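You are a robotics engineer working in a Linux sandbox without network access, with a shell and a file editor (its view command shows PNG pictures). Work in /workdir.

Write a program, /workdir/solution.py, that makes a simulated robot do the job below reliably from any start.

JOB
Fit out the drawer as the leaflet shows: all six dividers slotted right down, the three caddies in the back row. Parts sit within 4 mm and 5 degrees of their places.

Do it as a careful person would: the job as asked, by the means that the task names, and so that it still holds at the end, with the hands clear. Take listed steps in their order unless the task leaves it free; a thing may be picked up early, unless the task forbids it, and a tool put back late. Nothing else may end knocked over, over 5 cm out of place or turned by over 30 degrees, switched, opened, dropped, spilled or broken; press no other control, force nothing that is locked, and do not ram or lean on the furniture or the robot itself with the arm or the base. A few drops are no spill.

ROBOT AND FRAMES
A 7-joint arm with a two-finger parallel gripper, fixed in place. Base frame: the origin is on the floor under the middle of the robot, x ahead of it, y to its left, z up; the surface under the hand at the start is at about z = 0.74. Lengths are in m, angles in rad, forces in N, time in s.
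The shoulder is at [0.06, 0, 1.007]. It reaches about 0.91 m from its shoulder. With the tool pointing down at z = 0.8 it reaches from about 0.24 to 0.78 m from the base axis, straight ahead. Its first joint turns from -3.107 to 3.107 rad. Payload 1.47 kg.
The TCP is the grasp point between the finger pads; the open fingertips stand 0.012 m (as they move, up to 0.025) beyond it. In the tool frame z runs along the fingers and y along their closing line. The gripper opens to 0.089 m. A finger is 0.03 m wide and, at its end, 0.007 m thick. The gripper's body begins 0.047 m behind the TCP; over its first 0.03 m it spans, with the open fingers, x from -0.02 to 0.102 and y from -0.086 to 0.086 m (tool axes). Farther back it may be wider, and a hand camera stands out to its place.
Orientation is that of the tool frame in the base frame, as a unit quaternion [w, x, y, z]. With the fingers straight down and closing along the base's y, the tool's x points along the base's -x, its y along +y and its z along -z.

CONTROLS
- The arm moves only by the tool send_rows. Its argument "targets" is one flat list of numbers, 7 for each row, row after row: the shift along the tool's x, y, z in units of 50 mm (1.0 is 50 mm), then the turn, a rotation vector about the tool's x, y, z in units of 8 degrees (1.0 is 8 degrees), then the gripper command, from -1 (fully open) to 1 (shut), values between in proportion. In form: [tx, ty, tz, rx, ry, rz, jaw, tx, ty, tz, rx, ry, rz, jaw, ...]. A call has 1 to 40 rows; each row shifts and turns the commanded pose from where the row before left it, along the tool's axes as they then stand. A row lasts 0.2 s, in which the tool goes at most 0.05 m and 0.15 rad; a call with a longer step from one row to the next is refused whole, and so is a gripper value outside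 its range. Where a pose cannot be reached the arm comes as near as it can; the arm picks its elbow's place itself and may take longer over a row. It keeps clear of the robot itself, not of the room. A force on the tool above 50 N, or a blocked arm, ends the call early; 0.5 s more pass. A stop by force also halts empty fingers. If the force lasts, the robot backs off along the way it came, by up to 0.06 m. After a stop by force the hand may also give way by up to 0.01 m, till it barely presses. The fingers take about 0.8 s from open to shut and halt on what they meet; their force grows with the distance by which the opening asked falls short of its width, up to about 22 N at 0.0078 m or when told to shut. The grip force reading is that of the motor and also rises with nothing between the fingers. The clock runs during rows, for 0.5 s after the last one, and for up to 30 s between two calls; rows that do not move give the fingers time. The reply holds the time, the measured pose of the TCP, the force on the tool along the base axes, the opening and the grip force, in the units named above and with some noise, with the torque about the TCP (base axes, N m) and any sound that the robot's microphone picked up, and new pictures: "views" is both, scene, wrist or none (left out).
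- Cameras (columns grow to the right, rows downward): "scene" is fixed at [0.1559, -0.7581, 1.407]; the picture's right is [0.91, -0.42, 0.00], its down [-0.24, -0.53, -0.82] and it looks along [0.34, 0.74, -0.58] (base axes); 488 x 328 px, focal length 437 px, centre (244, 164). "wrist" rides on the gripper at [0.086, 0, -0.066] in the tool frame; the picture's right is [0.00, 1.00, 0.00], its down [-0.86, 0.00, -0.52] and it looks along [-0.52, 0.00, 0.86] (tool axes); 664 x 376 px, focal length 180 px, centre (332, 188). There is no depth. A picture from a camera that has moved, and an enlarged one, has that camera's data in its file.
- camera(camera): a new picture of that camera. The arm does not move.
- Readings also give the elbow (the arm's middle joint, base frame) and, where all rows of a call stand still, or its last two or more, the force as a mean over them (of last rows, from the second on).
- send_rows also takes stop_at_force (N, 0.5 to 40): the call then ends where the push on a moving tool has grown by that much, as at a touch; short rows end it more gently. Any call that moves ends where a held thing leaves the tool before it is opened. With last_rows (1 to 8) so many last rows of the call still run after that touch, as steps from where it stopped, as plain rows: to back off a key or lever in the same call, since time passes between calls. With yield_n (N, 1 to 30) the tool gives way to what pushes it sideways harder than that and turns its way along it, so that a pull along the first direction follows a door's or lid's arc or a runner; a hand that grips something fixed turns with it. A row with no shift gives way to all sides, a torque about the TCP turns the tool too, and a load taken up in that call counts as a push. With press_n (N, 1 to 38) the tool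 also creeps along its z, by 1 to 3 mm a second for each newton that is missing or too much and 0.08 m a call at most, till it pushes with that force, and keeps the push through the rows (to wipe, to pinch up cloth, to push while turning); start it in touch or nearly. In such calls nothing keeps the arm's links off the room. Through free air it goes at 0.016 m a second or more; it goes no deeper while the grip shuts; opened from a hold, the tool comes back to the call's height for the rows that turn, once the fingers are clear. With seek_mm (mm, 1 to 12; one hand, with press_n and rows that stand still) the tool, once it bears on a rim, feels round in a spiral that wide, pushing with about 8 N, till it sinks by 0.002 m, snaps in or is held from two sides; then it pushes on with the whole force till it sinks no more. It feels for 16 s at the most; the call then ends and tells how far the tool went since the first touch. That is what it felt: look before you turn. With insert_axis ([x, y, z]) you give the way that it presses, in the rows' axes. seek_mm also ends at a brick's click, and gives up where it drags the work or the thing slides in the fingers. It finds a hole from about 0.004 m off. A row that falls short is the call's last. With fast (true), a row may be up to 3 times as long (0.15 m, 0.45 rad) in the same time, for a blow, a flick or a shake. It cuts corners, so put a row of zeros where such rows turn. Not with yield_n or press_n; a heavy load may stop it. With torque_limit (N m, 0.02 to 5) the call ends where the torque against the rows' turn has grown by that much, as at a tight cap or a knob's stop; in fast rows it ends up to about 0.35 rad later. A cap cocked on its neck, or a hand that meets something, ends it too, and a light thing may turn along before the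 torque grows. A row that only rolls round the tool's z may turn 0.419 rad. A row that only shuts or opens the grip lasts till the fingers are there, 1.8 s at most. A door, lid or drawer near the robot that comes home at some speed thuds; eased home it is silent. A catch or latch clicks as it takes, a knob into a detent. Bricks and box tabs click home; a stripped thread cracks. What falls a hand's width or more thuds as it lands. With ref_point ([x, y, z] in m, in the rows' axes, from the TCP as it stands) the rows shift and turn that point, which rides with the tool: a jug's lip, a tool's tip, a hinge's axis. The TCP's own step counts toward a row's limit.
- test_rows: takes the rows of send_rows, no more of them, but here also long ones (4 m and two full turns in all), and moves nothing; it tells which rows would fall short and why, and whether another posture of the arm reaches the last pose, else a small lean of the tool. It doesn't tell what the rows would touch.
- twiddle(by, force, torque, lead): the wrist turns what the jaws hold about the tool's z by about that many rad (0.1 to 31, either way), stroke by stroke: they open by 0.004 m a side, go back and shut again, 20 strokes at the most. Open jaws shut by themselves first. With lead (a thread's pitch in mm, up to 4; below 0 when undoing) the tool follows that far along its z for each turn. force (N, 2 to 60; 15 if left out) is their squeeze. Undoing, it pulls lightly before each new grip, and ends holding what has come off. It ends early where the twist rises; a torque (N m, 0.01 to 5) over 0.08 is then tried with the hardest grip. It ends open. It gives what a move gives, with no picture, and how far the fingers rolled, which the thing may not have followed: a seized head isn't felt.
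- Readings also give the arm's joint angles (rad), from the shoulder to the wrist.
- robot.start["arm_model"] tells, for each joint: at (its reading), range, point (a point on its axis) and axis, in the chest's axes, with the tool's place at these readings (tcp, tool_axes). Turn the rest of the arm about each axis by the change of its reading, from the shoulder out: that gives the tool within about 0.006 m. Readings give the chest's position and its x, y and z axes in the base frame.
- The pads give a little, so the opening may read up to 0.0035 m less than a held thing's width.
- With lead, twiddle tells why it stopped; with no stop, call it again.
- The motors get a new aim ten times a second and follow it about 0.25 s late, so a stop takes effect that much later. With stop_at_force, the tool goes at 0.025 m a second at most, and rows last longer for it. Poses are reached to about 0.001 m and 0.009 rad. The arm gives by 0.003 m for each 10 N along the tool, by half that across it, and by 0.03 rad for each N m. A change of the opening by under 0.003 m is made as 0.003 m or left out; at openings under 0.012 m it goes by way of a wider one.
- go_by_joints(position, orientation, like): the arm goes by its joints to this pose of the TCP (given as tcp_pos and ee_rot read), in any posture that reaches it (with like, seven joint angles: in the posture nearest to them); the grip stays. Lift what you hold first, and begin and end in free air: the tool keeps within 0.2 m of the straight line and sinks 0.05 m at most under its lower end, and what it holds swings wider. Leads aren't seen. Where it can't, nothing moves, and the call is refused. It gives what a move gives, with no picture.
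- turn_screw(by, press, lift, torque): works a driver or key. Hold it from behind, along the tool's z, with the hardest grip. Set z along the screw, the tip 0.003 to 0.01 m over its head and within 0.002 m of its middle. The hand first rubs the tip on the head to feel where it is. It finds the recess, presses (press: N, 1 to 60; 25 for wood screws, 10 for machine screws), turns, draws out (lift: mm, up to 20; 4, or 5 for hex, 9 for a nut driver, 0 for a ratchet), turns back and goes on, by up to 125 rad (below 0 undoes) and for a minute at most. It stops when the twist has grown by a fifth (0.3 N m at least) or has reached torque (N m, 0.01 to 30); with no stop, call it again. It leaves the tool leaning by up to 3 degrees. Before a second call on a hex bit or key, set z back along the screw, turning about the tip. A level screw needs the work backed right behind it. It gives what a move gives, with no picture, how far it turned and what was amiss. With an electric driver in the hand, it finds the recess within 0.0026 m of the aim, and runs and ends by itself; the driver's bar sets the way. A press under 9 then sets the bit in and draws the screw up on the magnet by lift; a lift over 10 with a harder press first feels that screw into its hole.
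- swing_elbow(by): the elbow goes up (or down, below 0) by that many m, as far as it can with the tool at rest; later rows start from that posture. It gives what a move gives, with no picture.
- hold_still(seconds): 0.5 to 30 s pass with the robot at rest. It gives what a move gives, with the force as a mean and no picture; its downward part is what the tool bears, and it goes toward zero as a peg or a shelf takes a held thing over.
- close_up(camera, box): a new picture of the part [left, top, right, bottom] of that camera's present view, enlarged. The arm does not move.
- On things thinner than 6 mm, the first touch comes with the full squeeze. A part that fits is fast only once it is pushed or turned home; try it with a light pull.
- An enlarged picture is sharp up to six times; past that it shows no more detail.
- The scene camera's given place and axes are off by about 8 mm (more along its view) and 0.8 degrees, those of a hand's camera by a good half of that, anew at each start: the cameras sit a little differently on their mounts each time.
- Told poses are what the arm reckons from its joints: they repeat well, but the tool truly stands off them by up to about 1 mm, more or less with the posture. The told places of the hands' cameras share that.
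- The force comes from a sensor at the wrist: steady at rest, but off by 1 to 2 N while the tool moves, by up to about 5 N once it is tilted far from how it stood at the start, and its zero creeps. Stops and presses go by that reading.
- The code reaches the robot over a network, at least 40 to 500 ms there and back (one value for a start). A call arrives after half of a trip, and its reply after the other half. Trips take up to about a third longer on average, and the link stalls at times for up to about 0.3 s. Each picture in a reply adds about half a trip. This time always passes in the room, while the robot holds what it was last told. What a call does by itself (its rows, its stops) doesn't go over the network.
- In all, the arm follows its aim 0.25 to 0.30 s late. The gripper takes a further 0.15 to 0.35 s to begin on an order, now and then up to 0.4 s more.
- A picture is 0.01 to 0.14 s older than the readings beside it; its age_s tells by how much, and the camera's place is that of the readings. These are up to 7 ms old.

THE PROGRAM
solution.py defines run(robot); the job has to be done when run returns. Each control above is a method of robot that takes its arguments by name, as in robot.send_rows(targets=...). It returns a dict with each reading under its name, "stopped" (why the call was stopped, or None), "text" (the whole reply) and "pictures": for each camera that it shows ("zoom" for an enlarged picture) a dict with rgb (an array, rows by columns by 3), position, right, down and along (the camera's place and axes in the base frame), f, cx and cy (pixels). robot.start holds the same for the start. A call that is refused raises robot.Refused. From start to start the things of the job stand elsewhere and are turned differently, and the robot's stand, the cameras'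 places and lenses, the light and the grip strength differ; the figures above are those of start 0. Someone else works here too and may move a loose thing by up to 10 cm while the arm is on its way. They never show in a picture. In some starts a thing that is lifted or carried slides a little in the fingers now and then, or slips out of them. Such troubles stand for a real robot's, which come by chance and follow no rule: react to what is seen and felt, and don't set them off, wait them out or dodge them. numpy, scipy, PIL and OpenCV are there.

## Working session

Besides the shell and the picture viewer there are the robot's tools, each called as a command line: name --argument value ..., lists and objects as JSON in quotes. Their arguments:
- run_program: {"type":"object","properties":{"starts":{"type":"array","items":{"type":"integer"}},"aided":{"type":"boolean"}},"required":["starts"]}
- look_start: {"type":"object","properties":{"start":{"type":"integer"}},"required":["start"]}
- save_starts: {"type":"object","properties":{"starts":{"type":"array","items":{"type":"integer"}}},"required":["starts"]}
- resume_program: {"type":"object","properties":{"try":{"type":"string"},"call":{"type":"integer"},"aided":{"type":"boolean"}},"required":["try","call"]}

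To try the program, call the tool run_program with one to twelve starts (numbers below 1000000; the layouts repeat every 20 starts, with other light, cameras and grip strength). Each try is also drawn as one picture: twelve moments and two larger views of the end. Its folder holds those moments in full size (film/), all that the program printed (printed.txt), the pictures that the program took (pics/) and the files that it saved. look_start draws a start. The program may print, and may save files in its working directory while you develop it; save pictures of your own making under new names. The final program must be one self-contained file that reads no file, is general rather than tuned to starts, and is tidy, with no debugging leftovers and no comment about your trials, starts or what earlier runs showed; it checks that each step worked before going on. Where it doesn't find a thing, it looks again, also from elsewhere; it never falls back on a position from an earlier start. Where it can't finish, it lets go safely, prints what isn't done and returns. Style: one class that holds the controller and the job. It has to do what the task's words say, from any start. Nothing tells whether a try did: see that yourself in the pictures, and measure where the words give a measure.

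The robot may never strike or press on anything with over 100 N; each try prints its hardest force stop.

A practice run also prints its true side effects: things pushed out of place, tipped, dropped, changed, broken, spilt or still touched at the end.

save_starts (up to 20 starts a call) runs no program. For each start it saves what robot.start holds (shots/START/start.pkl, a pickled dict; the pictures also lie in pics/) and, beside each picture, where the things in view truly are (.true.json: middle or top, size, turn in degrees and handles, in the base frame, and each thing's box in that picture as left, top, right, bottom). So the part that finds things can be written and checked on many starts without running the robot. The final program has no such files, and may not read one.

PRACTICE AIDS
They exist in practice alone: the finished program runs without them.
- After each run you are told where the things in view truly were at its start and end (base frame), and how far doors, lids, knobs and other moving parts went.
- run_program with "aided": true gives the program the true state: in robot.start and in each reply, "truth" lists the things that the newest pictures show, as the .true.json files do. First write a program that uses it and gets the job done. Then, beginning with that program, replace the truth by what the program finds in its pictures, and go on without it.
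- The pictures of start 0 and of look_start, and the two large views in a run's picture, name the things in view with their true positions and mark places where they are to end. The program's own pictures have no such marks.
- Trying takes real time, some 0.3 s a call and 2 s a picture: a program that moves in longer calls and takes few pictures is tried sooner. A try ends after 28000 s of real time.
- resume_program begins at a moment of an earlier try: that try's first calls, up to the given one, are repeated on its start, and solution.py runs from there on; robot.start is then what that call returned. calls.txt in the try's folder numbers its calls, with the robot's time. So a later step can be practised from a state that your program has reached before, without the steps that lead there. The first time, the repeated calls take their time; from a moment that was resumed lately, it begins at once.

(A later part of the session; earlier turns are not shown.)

View /workdir/v/a.png

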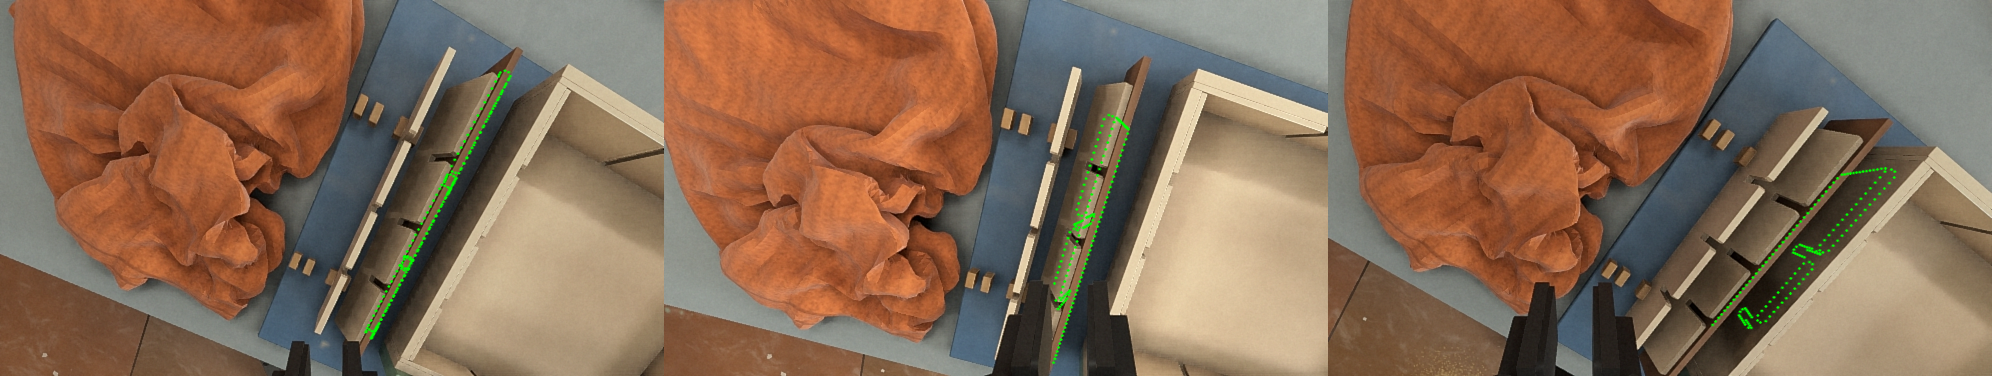

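```bash
cd /workdir/dev; wc -l lib.py job.py tap.py drop1.py; cat build.sh; cat lib.py
```

```text
  718 lib.py
  413 job.py
   47 tap.py
   34 drop1.py
 1212 total
#!/bin/bash
cd /workdir/dev; cat lib.py job.py tap.py "$@" > ../solution.py; cd /tmp; python -m pyflakes /workdir/solution.py 2>/dev/null; python -c "import sys; sys.path.insert(0,'/workdir'); import solution"
"""Fits out a grooved drawer with six dividers and three caddies."""
from functools import lru_cache
from itertools import permutations, product
from types import SimpleNamespace as Record

import cv2
import numpy as np
from scipy.spatial.transform import Rotation

MM = 0.001
DEG = np.pi / 180
TABLE_Z = 0.74
BOARD = 0.009
FLOOR, RIM, PANEL_TOP = 0.006, 0.066, 0.078
THICK, HEIGHT, SLOT, CUT = 0.006, 0.056, 0.0068, 0.0064
ROW, COLUMN = 0.058, 0.047
FINGERTIP = 0.0245
FULL_OPENING = 0.089
DIRECTIONS = 16
SAT = 15


# ---------------------------------------------------------------- poses

def pose(xyz=(0, 0, 0), turn=(0, 0, 0)):
    """4 x 4 pose from a position and a rotation vector."""
    T = np.eye(4)
    T[:3, :3] = Rotation.from_rotvec(turn).as_matrix()
    T[:3, 3] = xyz
    return T


def upright(xyz, yaw=0.0):
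    return pose(xyz, (0, 0, yaw))


def twist(six):
    return pose(six[:3], six[3:6])


def untwist(T):
    return np.r_[T[:3, 3], Rotation.from_matrix(T[:3, :3]).as_rotvec()]


def inverse(T):
    return np.linalg.inv(T)


def apply(T, points):
    return points @ T[:3, :3].T + T[:3, 3]


def unit(vectors):
    return vectors / np.linalg.norm(vectors, axis=-1, keepdims=True)


def raised(T, height):
    return pose((0, 0, height)) @ T


def yaw_of(T):
    return np.arctan2(T[1, 0], T[0, 0])


def wrap(angle):
    return (angle + np.pi) % (2 * np.pi) - np.pi


def hand_down(xyz, heading, lean=0.0):
    """Tool pose, fingers down, camera side towards heading and lifted by lean."""
    return upright(xyz, heading) @ pose(turn=(0, -lean, 0)) @ pose(turn=(np.pi, 0, 0))


def heading_of(tool):
    return np.arctan2(tool[0, 1], -tool[1, 1]) + 0.0


HALF_TURN = upright((0, 0, 0), np.pi)


# ---------------------------------------------------------------- shapes

def span(half, step):
    return np.arange(-round(half / step), round(half / step) + 1) * step


def grids_in(limits, step, inset):
    """For each pair of limits, values about a step apart; inset keeps them off the limits."""
    return [np.linspace(low, high, 2 * int((high - low) / step) + 3)[inset::2] for low, high in limits]


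def surface(box, step, inset=False):
    """Points on the faces of a box."""
    limits = np.reshape(box, (3, 2))
    grids = grids_in(limits, step, inset)
    return np.array([point for k in range(3) for point in product(*grids[:k], limits[k], *grids[k + 1:])])


def loop(points):
    return [(points[i - 1], points[i]) for i in range(len(points))]


def rectangle(x0, x1, y0, y1, z):
    return loop([(x0, y0, z), (x1, y0, z), (x1, y1, z), (x0, y1, z)])


def plate_edges(outline):
    """The edges of a plate in the xz plane with that outline."""
    near, far = ([(x, side * THICK / 2, z) for x, z in outline] for side in (-1, 1))
    return loop(near) + loop(far) + list(zip(near, far))


def make_shape(name, edges, boxes, **facts):
    """A shape is its edges, cut into short pieces, and the boxes that make up its body."""
    edges = np.array([(a, b) for a, b in edges if np.linalg.norm(np.subtract(b, a)) > 4 * MM])
    points, directions, spans = [], [], []
    for a, b in edges:
        length = np.linalg.norm(b - a)
        count, usable = max(2, round(length / (4 * MM))), length - 1.6 * MM
        for k in range(count):
            points.append((a + b) / 2 + (b - a) / length * usable * ((k + 0.5) / count - 0.5))
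            directions.append((b - a) / length)
            spans.append(usable / count)
    boxes = np.array(boxes, float).reshape(-1, 3, 2)
    skin = np.concatenate([surface(box, 0.012, inset=True) for box in boxes])
    core = np.array([point for box in boxes for point in product(*grids_in(box, 0.012, inset=True))])
    return Record(name=name, edges=edges, points=np.array(points), directions=np.array(directions),
                  spans=np.array(spans), boxes=boxes, skin=skin, core=core, **facts)


def divider_shape(name, length, top_slots=(), foot_slots=(), cut_end=False):
    """A board along x, standing on z = 0; a cut end lies towards +x."""
    half, side, waist, gap = length / 2, THICK / 2, HEIGHT / 2, SLOT / 2
    foot_end = half - cut_end * CUT

    def slot(x, mouth, way):
        shoulder = mouth + way * 0.003
        return [(x - way * (gap + 0.0012), mouth), (x - way * gap, shoulder), (x - way * gap, waist),
                (x + way * gap, waist), (x + way * gap, shoulder), (x + way * (gap + 0.0012), mouth)]

    outline = [(-half, 0)] + [p for x in foot_slots for p in slot(x, 0, 1)] + [(foot_end, 0)]
    outline += [(foot_end, waist), (half, waist)] * cut_end + [(half, HEIGHT)]
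    outline += [p for x in top_slots[::-1] for p in slot(x, HEIGHT, -1)] + [(-half, HEIGHT)]
    boxes = []
    for slots, end, heights in ((foot_slots, foot_end, (0, waist + MM)), (top_slots, half, (waist, HEIGHT))):
        stops = [-half] + [x + s * gap for x in slots for s in (-1, 1)] + [end]
        boxes += [(x0, x1, -side, side, *heights) for x0, x1 in zip(stops[::2], stops[1::2])]
    whole = (-half, half, -side, side, 0, HEIGHT)
    return make_shape(name, plate_edges(outline), boxes, length=length, height=HEIGHT, rim=HEIGHT, cut_end=cut_end,
                      grip_depth=0.0115, pinches=((whole, 1), (whole, 2)))


def caddy_shape():
    """An open box along y with its handle across the middle, along x."""
    x, y, rim, wall, side = 0.0274, 0.0429, 0.0453, 0.0035, THICK / 2
    top, crown, shoulder, drop = 0.078, 0.014, 0.018, 0.004
    edges = rectangle(-x, x, -y, y, rim) + rectangle(wall - x, x - wall, wall - y, y - wall, rim)
    edges += rectangle(-x, x, -y, y, 0.0005) + [((a, b, 0), (a, b, rim)) for a in (-x, x) for b in (-y, y)]
    handle = [(x - wall, rim), (shoulder, top - drop), (crown, top)]
    edges += [edge for edge in plate_edges(handle + [(-a, z) for a, z in handle[::-1]]) if max(edge[0][2], edge[1][2]) > rim]
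    boxes = [(-x, x, -y, wall - y, 0, rim), (-x, x, y - wall, y, 0, rim), (-x, wall - x, -y, y, 0, rim),
             (x - wall, x, -y, y, 0, rim), (-x, x, -y, y, 0, 0.004), (-x, x, -side, side, 0, rim),
             (-shoulder, shoulder, -side, side, 0, top - drop), (-crown, crown, -side, side, 0, top)]
    body, grip = (-x, x, -y, y, 0, rim), (-shoulder, shoulder, -side, side, rim, top)
    return make_shape("caddy", edges, boxes, length=2 * x, height=top, rim=rim, cut_end=False, grip_depth=0.005,
                      pinches=((grip, 1), (body, 0), (body, 1)))


def drawer_shape():
    """The drawer, x from its front to its back, about the middle of its underside."""
    x, y, wall = 0.118, 0.138, 0.012
    edges = rectangle(-x - wall, x + wall, -y - wall, y + wall, RIM)
    for s in (-1, 1):
        for grooves, half, place in (((-COLUMN, COLUMN), y, lambda t, z: (s * x, t, z)),
                                     ((-ROW, 0, ROW) if s > 0 else (-ROW, ROW), x, lambda t, z: (t, s * y, z))):
            stops = [-half] + [g + k * SLOT / 2 for g in grooves for k in (-1, 1)] + [half]
            edges += [(place(a + MM, RIM), place(b - MM, RIM)) for a, b in zip(stops[::2], stops[1::2])]
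            edges += [(place(t, FLOOR + 0.015), place(t, RIM - MM)) for t in stops[1:-1]]
    edges += rectangle(-0.1438, -0.1302, -0.1498, 0.1498, PANEL_TOP - 0.3 * MM)
    boxes = [(-x - wall, -x, -y, y, 0, RIM), (x, x + wall, -y, y, 0, RIM),
             (-x - wall, x + wall, -y - wall, -y, 0, RIM), (-x - wall, x + wall, y, y + wall, 0, RIM),
             (-0.1438, -0.1302, -0.1498, 0.1498, 0, PANEL_TOP - 0.4 * MM), (-x, x, -y, y, 0, FLOOR)]
    return make_shape("drawer", edges, boxes, rim=RIM, cut_end=True)


def holder_shape(divider):
    """The two pairs of blocks between which a divider stands on the board."""
    boxes = [(x - 0.008, x + 0.008, y - 0.004, y + 0.004, 0, 0.014)
             for x in (-0.31 * divider.length, 0.31 * divider.length) for y in (-0.0075, 0.0075)]
    return make_shape("holder", [edge for box in boxes for edge in rectangle(*box[:4], box[5])], boxes)


def hand_boxes(opening):
    """Boxes in the tool frame that hold whatever of the gripper its camera can see."""
    gap = opening / 2
    boxes = [(-0.05, 0.045, -0.09, 0.09, -0.15, -0.044)]
    for s in (-1, 1):
        boxes += [(-0.017, 0.017, *sorted((s * (gap - MM), s * (gap + 0.012))), -0.05, 0.027),
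                  (-0.021, 0.021, *sorted((s * (gap - MM), s * (gap + 0.05))), -0.05, -0.005)]
    return np.array(boxes).reshape(-1, 3, 2)


def fingertip(opening):
    """How far the fingertips stand beyond the TCP."""
    return np.interp(opening, (0.035, 0.05, 0.064, FULL_OPENING), (FINGERTIP, 0.0227, 0.0195, 0.012))


@lru_cache
def hand_points(opening):
    """Points all over the fingers, their links, the gripper's body, its camera and the wrist, in the tool frame."""
    gap, tip = opening / 2, fingertip(opening)
    boxes = [(-0.028, 0.028, -0.052, 0.052, -0.1, -0.047), (-0.038, 0.038, -0.052, 0.052, -0.19, -0.1),
             (-0.057, -0.03, -0.018, 0.018, -0.123, -0.081), (0.04, 0.08, -0.02, 0.02, -0.125, -0.085),
             (0.077, 0.113, -0.025, 0.025, -0.1, -0.064), (-0.05, 0.05, -0.05, 0.05, -0.29, -0.19)]
    points = [surface(box, 0.008 if box[4] > -0.15 else 0.03) for box in boxes]
    links = np.linspace((0.016, 0.045), (0.052 - 1.1 * opening ** 2, 0.062 + 0.22 * opening), 8)
    finger = [surface(box, 0.005) for box in ((-0.015, 0.015, 0, 0.0065, -0.008, 0), (-0.015, 0.015, 0, 0.0135, -0.045, -0.008))]
    finger += [np.array([(x, y, -back - up) for x in (-0.007, 0, 0.007) for y, back in links for up in (0, 0.008)])]
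    points += [(np.concatenate(finger) + (0, gap, tip)) * (1, side, 1) for side in (-1, 1)]
    return np.concatenate(points)


@lru_cache
def holds_on(pinches):
    """Ways to grip a shape whose pinches are boxes, each with the axis across which it may be squeezed."""
    holds, axes = [], np.eye(3)
    pad = np.array(list(product(np.linspace(-0.0125, 0.0125, 6), (0,), -np.arange(0.001, 0.037, 0.002))))
    for box, axis in pinches:
        box = np.reshape(box, (3, 2))
        size = box[:, 1] - box[:, 0]
        for (normal, along), side in product(permutations({0, 1, 2} - {axis}), (0, 1)):
            depths = (0.034, 0.022, 0.015) + (0.0045,) * int(size[normal] < 0.01)
            for shift, angle, depth, flip in product(span(size[along] / 2, 0.018), span(60 * DEG, 15 * DEG), depths, (-1, 1)):
                y, z = flip * axes[axis], Rotation.from_rotvec(angle * axes[axis]).apply(axes[normal] * (1 - 2 * side))
                entry = box.mean(1) + shift * axes[along] + (side - 0.5) * size * axes[normal]
                grasp = pose(entry + (depth - fingertip(size[axis])) * z)
                grasp[:3, :3] = np.c_[np.cross(y, z), y, z]
                touch = apply(grasp, pad + (0, 0, fingertip(size[axis])))
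                area = ((touch > box[:, 0]) & (touch < box[:, 1])).all(1).sum() * 1e-5
                if area > min(3e-4, 0.019 * size[normal]):
                    cost = 400 * abs(entry[0]) + 600 * (0.034 - depth) - 2e4 * area + 25 * (size[axis] > 0.08)
                    holds.append(Record(grasp=grasp, width=size[axis], depth=depth, cost=cost))
    return holds


DRAWER = drawer_shape()
LONG = divider_shape("long divider", 0.2428, top_slots=(-ROW, 0, ROW))
FULL = divider_shape("full-width divider", 0.2828, foot_slots=(-COLUMN, COLUMN))
MIDDLE = divider_shape("middle divider", 0.1914, foot_slots=(-0.0013,), cut_end=True)
SHORT = divider_shape("short divider", 0.0974, cut_end=True)
CADDY = caddy_shape()

# The leaflet's steps in their order: each part and its place in the drawer's frame.
STEPS = [
    (LONG, upright((0, COLUMN, FLOOR))),
    (LONG, upright((0, -COLUMN, FLOOR))),
    (FULL, upright((ROW, 0, FLOOR), -np.pi / 2)),
    (MIDDLE, upright((0, 0.0457, FLOOR), -np.pi / 2)),
    (SHORT, upright((-ROW, 0.0927, FLOOR), -np.pi / 2)),
    (SHORT, upright((-ROW, -0.0927, FLOOR), np.pi / 2)),
    (CADDY, upright((0.0895, 2 * COLUMN, FLOOR))),
    (CADDY, upright((0.0895, 0, FLOOR))),
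    (CADDY, upright((0.0895, -2 * COLUMN, FLOOR))),
]


# ---------------------------------------------------------------- edges in pictures

def project(view, points):
    """Pixels and depths of points given in the base frame."""
    local = apply(inverse(view.camera), points)
    depth = np.maximum(local[..., 2], 1e-4)
    return view.centre + view.focal * local[..., :2] / depth[..., None], depth


def hidden(points, eye, bodies):
    """Which points have one of the bodies, pairs of boxes and a pose, between them and the eye."""
    result = np.zeros(len(points), bool)
    for boxes, T in bodies:
        start = apply(inverse(T), points)[:, None]
        ray = apply(inverse(T), eye) - start
        ray[np.abs(ray) < 1e-9] = 1e-9
        a, b = (boxes[:, :, 0] + 0.2 * MM - start) / ray, (boxes[:, :, 1] - 0.2 * MM - start) / ray
        enter, leave = np.minimum(a, b).max(2), np.maximum(a, b).min(2)
        result |= ((leave > np.maximum(enter, 0)) & (enter < 1)).any(1)
    return result


def edge_profiles(view, shape, T, bodies, reach):
    """Contrast across each visible piece of the shape's edges, up to reach on either side."""
    points = apply(T, shape.points)
    pixels, depth = project(view, points)
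    along = (project(view, points + shape.directions @ T[:3, :3].T * MM)[0] - pixels) / MM
    scale = view.focal / depth
    size = np.array(view.image.shape[1::-1])
    seen = (depth > 0.02) & (pixels > 4).all(1) & (pixels < size - 5).all(1)
    seen &= np.linalg.norm(along, axis=1) > 0.25 * scale
    seen[seen] = ~hidden(points[seen], view.camera[:3, 3], bodies + [(shape.boxes, T)] + view.bodies)
    if not seen.any():
        return None
    pixels, along, scale = pixels[seen], along[seen], scale[seen]
    normals = along[:, ::-1] * (-1, 1) / np.linalg.norm(along, axis=1, keepdims=True)
    limit = np.maximum(reach * scale, 1.5)
    steps = int(2 * limit.max()) + 4
    offsets = np.arange(-steps, steps + 1) / 2
    colours = 0
    for k in np.linspace(-0.4, 0.4, 7):
        spots = (pixels + k * shape.spans[seen, None] * along)[:, None] + offsets[:, None] * normals[:, None]
        colours += cv2.remap(view.image, spots.astype(np.float32), None, cv2.INTER_LINEAR,
                             borderMode=cv2.BORDER_REPLICATE) / 7
    contrast = np.linalg.norm(colours[:, 2:] - colours[:, :-2], axis=2)
    return Record(view=view, index=np.flatnonzero(seen), pixels=pixels, normals=normals, scale=scale, limit=limit,
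                  offsets=offsets[1:-1], contrast=contrast)


def pick_edges(found):
    """Adds to the profiles where each has its edge (pixels along the normal) and how much that counts."""
    c, rows = found.contrast, np.arange(len(found.contrast))
    peaks = c[:, 1:-1] * (c[:, 1:-1] >= c[:, 2:]) * (c[:, 1:-1] > c[:, :-2])
< truncated lines 328-424 >
...ply(T, shape.points)
    reach = shape.directions @ T[:3, :3].T * shape.spans[:, None] * 0.6
    (starts, depth), (ends, _) = project(view, points - reach), project(view, points + reach)
    seen = (depth > 0.02) & ~hidden(points, view.camera[:3, 3], bodies + [(shape.boxes, T)])
    mask = np.zeros(view.image.shape[:2], np.uint8)
    cv2.polylines(mask, list(np.stack([starts, ends], 1)[seen].round().astype(np.int32)), False, 1, 4)
    view.edges[:, mask > 0] = np.minimum(view.edges[:, mask > 0], 0)


def edge_scores(views, shape, poses, stride=3):
    """How well the edge maps bear out the shape at each of many poses."""
    points, directions = shape.points[::stride].astype(np.float32), shape.directions[::stride].astype(np.float32)
    scores = np.zeros(len(poses))
    for view in views:
        corner = np.array(view.image.shape[1::-1]) - 1
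        for first in range(0, len(poses), 1000):
            M = (inverse(view.camera) @ poses[first:first + 1000]).astype(np.float32)
            local, way = M[:, :3, :3] @ points.T + M[:, :3, 3:], M[:, :3, :3] @ directions.T
            flat = local[:, :2] / np.maximum(local[:, 2:], 1e-3)
            way = way[:, :2] - flat * way[:, 2:]
            layer = np.rint(np.arctan2(way[:, 1], way[:, 0]) * (DIRECTIONS / np.pi)).astype(int) % DIRECTIONS
            column, row = (np.clip(flat[:, k] * view.focal + view.centre[k] + 0.5, 0, corner[k]).astype(int) for k in (0, 1))
            weight = np.minimum(np.hypot(way[:, 0], way[:, 1]), 1)
            scores[first:first + 1000] += (view.edges[layer, row, column] * weight) @ shape.spans[::stride]
    return scores


def edge_along(view, ends):
    """The edge map's mean along lines between pairs of pixels."""
    way = ends[:, 1] - ends[:, 0]
    layer = np.rint(np.arctan2(way[:, 1], way[:, 0]) * (DIRECTIONS / np.pi)).astype(int) % DIRECTIONS
    spots = ends[:, :1] + np.linspace(0.05, 0.95, 11)[:, None] * way[:, None] + 0.5
    spots = np.clip(spots, 0, np.array(view.image.shape[1::-1]) - 1).astype(int)
    return view.edges[layer[:, None], spots[..., 1], spots[..., 0]].mean(1)


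def straight_edges(view):
    """The view's unexplained straight edges, as pairs of rays in the base frame."""
    detector = cv2.createLineSegmentDetector(cv2.LSD_REFINE_STD, 1.0, 0.6, 1.0)
    channels = view.image.mean(2), 128 + view.image[..., 0] - view.image[..., 2]
    found = [detector.detect(np.clip(channel, 0, 255).astype(np.uint8))[0] for channel in channels]
    ends = np.concatenate([np.zeros((0, 2, 2))] + [f.reshape(-1, 2, 2) for f in found if f is not None])
    ends = ends[(edge_along(view, ends) > 0.1) & (np.linalg.norm(ends[:, 1] - ends[:, 0], axis=1) > 12)]
    return np.dstack([(ends - view.centre) / view.focal, np.ones((len(ends), 2))]) @ view.camera[:3, :3].T


def level_lines(view, z):
    """Where the view's straight edges lie if they are level at that height."""
    eye, rays = view.camera[:3, 3], view.rays[(view.rays[:, :, 2] < -0.1).all(1)]
    return eye + rays * (z - eye[2]) / rays[:, :, 2:]


def frames_along(lines):
    """For each line a frame at its start, with x along it and z as far up as can be."""
    x = lines[:, 1] - lines[:, 0]
    y = np.cross((1e-6, 0, 1), x)
    frames = np.tile(np.eye(4), (len(lines), 1, 1))
    for k, axis in enumerate((x, y, np.cross(x, y))):
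        frames[:, :3, k] = axis / np.linalg.norm(axis, axis=1, keepdims=True)
    frames[:, :3, 3] = lines[:, 0]
    return frames


def poses_on(lines, edges, rolls=(0,)):
    """All poses that lay one of a shape's edges on one of the lines, end to end."""
    lines, edges = (np.concatenate([pairs, pairs[:, ::-1]]) for pairs in (lines, edges))
    seen, whole = (np.linalg.norm(pairs[:, 1] - pairs[:, 0], axis=1) for pairs in (lines, edges))
    line, edge = np.nonzero((seen[:, None] < whole + 0.012) & (seen[:, None] > np.minimum(0.3 * whole, 0.04)))
    turns = np.array([pose(turn=(roll, 0, 0)) for roll in rolls])
    return (frames_along(lines)[line, None] @ turns @ inverse(frames_along(edges))[edge, None]).reshape(-1, 4, 4)


def apart(shape, A, B):
    """How far the shape's corners move between two poses."""
    corners = shape.edges[:, 0].T
    return np.linalg.norm((A - B)[..., :3, :3] @ corners + (A - B)[..., :3, 3:], axis=-2).max(-1)


def best_poses(views, shape, poses, count):
    """The best scored of the poses, no two alike."""
    poses, best = poses[np.argsort(-edge_scores(views, shape, poses))[:3000]], []
    while len(poses) and len(best) < count:
        best.append(poses[0])
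        twins = [poses[0]] + [poses[0] @ HALF_TURN] * (not shape.cut_end)
        poses = poses[np.min([apart(shape, poses, twin) for twin in twins], axis=0) > 0.005]
    return best


def rim_edges(shape):
    return shape.edges[(np.abs(shape.edges[:, :, 2] - shape.rim) < 1e-6).all(1)]


def prepare(views, known=()):
    """Gives the views their edge maps and straight edges, without those of the known things."""
    bodies = [(thing.shape.boxes, thing.pose) for thing in known]
    for view in views:
        view.edges = edge_map(view)
        for thing in known:
            explain(view, thing.shape, thing.pose, bodies)
        view.rays = straight_edges(view)


def spot_drawer(view):
    """The likeliest pose of the drawer in one picture from a camera whose place is known only roughly."""
    prepare([view])
    fits = []
    for error in (-0.008, 0, 0.008):
        lines = level_lines(view, TABLE_Z + BOARD + RIM + error)
        poses = poses_on(lines[(np.linalg.norm(lines[..., :2], axis=2) < 1).all(1)], rim_edges(DRAWER))
        for T in best_poses([view], DRAWER, poses, 3):
            fits += [fit([view], DRAWER, T @ turn, [], (0.02,) * 5 + (0.05,), (0.004, 0.003, 0.002, MM), pose((0, 0, RIM)))
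                     for turn in (np.eye(4), HALF_TURN)]
    return max(fits, key=lambda found: found.merit, default=Record(support=0, count=0))


def solve_mount(views, sightings):
    """The camera's offset from its told place and the drawer's pose that together explain all the views."""
    start = upright(sightings[0].pose[:3, 3], yaw_of(sightings[0].pose))
    corners = np.array([(x, y, RIM) for x in (-0.13, 0.13) for y in (-0.15, 0.15)])
    relative = [inverse(view.camera) @ sighting.pose for view, sighting in zip(views, sightings)]
    state, spread = np.zeros(12), np.array([0.01] * 3 + [0.02] * 3 + [0.05] * 3 + [0.002, 0.002, 0.1])

    def drawer_for(step):
        for view in views:
            view.camera = view.told @ twist((state + step)[:6])
        return start @ twist((state + step)[6:])

    def corner_gaps(step):
        expected = apply(drawer_for(step), corners)
        return np.ravel([apply(view.camera @ seen, corners) - expected for view, seen in zip(views, relative)]) / MM

    def edge_gaps(step):
        drawer = drawer_for(step)
        return np.concatenate([shift_across(found, DRAWER, drawer) - found.offset for found in founds])

    for _ in range(3):
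        state = state + robust_solve(corner_gaps, 1.0, state, spread, 1.5)[0]
    for reach in (2 * MM, 1.5 * MM, MM):
        drawer = drawer_for(0)
        founds = [pick_edges(edge_profiles(view, DRAWER, drawer, [], reach)) for view in views]
        state = state + robust_solve(edge_gaps, np.concatenate([f.weight for f in founds]), state, spread, 0.5)[0]
    return twist(state[:6]), drawer_for(0), np.mean(np.abs(edge_gaps(0)) < 0.8)


def bodies_of(things):
    return [(thing.shape.boxes, thing.pose) for thing in things]


def inside(points, bodies, margin=0.0):
    """Which points lie in one of the bodies, grown by the margin."""
    result = np.zeros(len(points), bool)
    for boxes, T in bodies:
        local, low, high = (points - T[:3, 3]) @ T[:3, :3], boxes[:, :, 0] - margin, boxes[:, :, 1] + margin
        near = ((local > low.min(0)) & (local < high.max(0))).all(1)
        result[near] |= ((local[near, None] > low) & (local[near, None] < high)).all(2).any(1)
    return result


def heights(shape, T):
    return apply(T, shape.edges[:, 0])[:, 2]


def tilt_of(T):
    return np.arccos(np.clip(T[..., 2, 2], -1, 1))


def refine(views, shape, T, known, spread, turns=None):
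    """Pulls a rough pose on to the edges, trying a cut end at either end."""
    centre, bodies = pose((0, 0, shape.height / 2)), bodies_of(known)
    T = fit(views, shape, T, bodies, spread, (3 * MM, 2 * MM), centre).pose
    fits = [fit(views, shape, T @ turn, bodies, spread, (1.5 * MM, MM), centre)
            for turn in turns or [np.eye(4)] + [HALF_TURN] * shape.cut_end]
    best = max(fits, key=lambda found: found.merit)
    best.margin = best.merit - sorted([0] + [f.merit for f in fits])[-2]
    return best


def overlaps(part, things):
    """Whether the part would have to share its room with one of the things."""
    return inside(apply(part.pose, part.shape.core), bodies_of(things)).mean() > 0.12


def find_standing(views, spot, wanted, known, level):
    """Those of the wanted shapes that stand on that level near the spot, the surest first."""
    wanted, found = [shape.name for shape in wanted], []
    while True:
        prepare(views, known + found)
        fits, before = [], len(found)
        for shape in (shape for shape in SHAPES if shape.name in wanted):
            poses = poses_on(np.concatenate([level_lines(view, level + shape.rim) for view in views]), rim_edges(shape))
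            poses = poses[np.linalg.norm(poses[:, :2, 3] - spot[:2], axis=1) < SEARCH_RADIUS]
            fits += [refine(views, shape, T, known + found, STANDING) for T in best_poses(views, shape, poses, 5)]
        for part in sorted(fits, key=lambda part: -part.merit):
            if part.shape.name in wanted and not overlaps(part, known + found):
                margin = part.margin
                part = fit(views, part.shape, part.pose, bodies_of(known + found), STANDING, (MM,))
                part.margin = margin
                TRY.append(part)
                if part.support > 0.55 and part.count > 0.5 * len(part.shape.points):
                    wanted.remove(part.shape.name)
                    found.append(part)
        if len(found) == before or not wanted:
            return found


def space_lines(views, spot, longest):
    """The views' straight edges near the spot, each at the depth on which the other views agree best."""
    lines, worths = [], []
    for view in views:
        eye, others = view.camera[:3, 3], [other for other in views if other is not view]
        normals = np.concatenate([unit(np.cross(other.rays[:, 0], other.rays[:, 1])) for other in others])
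        eyes = np.concatenate([np.tile(other.camera[:3, 3], (len(other.rays), 1)) for other in others])
        a, b = np.nonzero(np.abs(unit(np.cross(view.rays[:, 0], view.rays[:, 1])) @ normals.T) < np.cos(6 * DEG))
        depths = ((eyes - eye) * normals).sum(1)[b, None] / ((view.rays[a] * normals[b, None]).sum(2) + 1e-12)
        ends = eye + view.rays[a] * depths[..., None]
        length = np.linalg.norm(ends[:, 1] - ends[:, 0], axis=1)
        likely = (np.abs(ends[..., 2] - TABLE_Z - 0.08) < 0.09).all(1) & (length > 0.02) & (length < longest + 0.01)
        likely &= np.linalg.norm(ends.mean(1)[:, :2] - spot[:2], axis=1) < SEARCH_RADIUS + longest / 4
        a, ends, length = a[likely], ends[likely], length[likely]
        scores = np.array([edge_along(other, project(other, ends)[0]) for other in others])
        score = scores.max(0) + scores.mean(0)
        order = np.argsort(-score)
        best = order[np.unique(a[order], return_index=True)[1]]
        lines.append(ends[best])
        worths.append(score[best] * np.sqrt(length[best]))
    return np.concatenate(lines)[np.argsort(-np.concatenate(worths))[:150]]


def tints(views, shape, T, bodies):
    """The colour, brightness aside, at each visible spot of the shape's faces."""
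    points, found = apply(T, shape.skin), [np.zeros((0, 2))]
    for view in views:
        pixels = np.rint(project(view, points)[0]).astype(int)
        seen = ((pixels >= 0) & (pixels < view.image.shape[1::-1])).all(1)
        seen &= ~hidden(points, view.camera[:3, 3], bodies + [(shape.boxes, T)] + view.bodies)
        found.append(np.diff(np.log(view.image[pixels[seen, 1], pixels[seen, 0]] + 10)))
    return np.concatenate(found)


def find_fallen(views, spot, part, known):
    """The best fit of the part in any pose near the spot."""
    shape, bodies = part.shape, bodies_of(known)
    prepare(views, known)
    lengths = np.linalg.norm(shape.edges[:, 1] - shape.edges[:, 0], axis=1)
    poses = poses_on(space_lines(views, spot, lengths.max()), shape.edges[lengths > 0.04], np.arange(0, 360, 15) * DEG)
    poses = poses[(poses[:, 2, :3] @ shape.edges[:, 0].T).min(1) + poses[:, 2, 3] > TABLE_Z - 0.008]

    def alike(T):
        differences = np.linalg.norm(tints(views, shape, T, bodies) - part.tint, axis=1)
        return (differences < 0.17).sum() / (len(differences) + 5)

    guesses = [T for T in best_poses(views, shape, poses, 150) if alike(T) > 0.5][:12]
    fits = [refine(views, shape, T, known, ANY, flips(shape)) for T in guesses]
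    for found in fits:
        found.alike = alike(found.pose)
    TRY[:] = fits
    fits = [found for found in fits if alike(found.pose) > 0.55 and not overlaps(found, known)]
    return max(fits, key=lambda found: found.merit, default=NOTHING)


def flips(shape):
    """The turns after which a shape looks much the same."""
    centre = pose((0, 0, shape.height / 2))
    turns = [np.eye(4)] + [HALF_TURN] * shape.cut_end
    return turns + [centre @ pose(turn=(np.pi, 0, 0)) @ inverse(centre) @ turn for turn in turns if shape is not CADDY]


NOTHING = Record(support=0, count=0, merit=0)
ANY = (0.01, 0.01, 0.01, 0.2, 0.2, 0.2)


def between_pads(T):
    """The pose in the tool frame that shut fingers give to a plate near T."""
    T = pose(turn=np.cross(T[:3, 1], (0, np.sign(T[1, 1]), 0))) @ T
    return pose((0, -T[1, 3], 0)) @ T


def pads_in(held):
    return pose(apply(inverse(held), np.array((0, 0, 0.006))))


def settle_in_hand(view, shape, held):
    """Corrects the pose of a part that has just been gripped by what the camera sees of it."""
    grids = {0: span(0.002 * (shape is not FULL), 0.5 * MM), 1: span(MM, 0.2 * MM)}
    guess = snap([view], shape, view.tool @ held, [], grids, pads_in(held))
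    spread = (MM, 0.5 * MM, 0.3 * MM, 0.001, 0.001, 0.003)
    return inverse(view.tool) @ fit([view], shape, guess, [], spread, CLOSE, pads_in(held)).pose


def see_in_hand(view, shape, held):
    """The best fit, in the tool frame, of a part that may have slid between the pads."""
    seen = fit([view], shape, view.tool @ held, [], (MM, 0.1 * MM, 3 * MM, 0.001, 0.02, 0.001), CLOSE, pads_in(held))
    seen.pose = inverse(view.tool) @ seen.pose
    return seen


CLOSE = (0.6 * MM, 0.4 * MM, 0.3 * MM)
TRY = []
SHAPES = [LONG, FULL, MIDDLE, SHORT, CADDY]
SEARCH_RADIUS = 0.17
STANDING = (0.01, 0.01, 0.001, 0.002, 0.002, 0.05)
```

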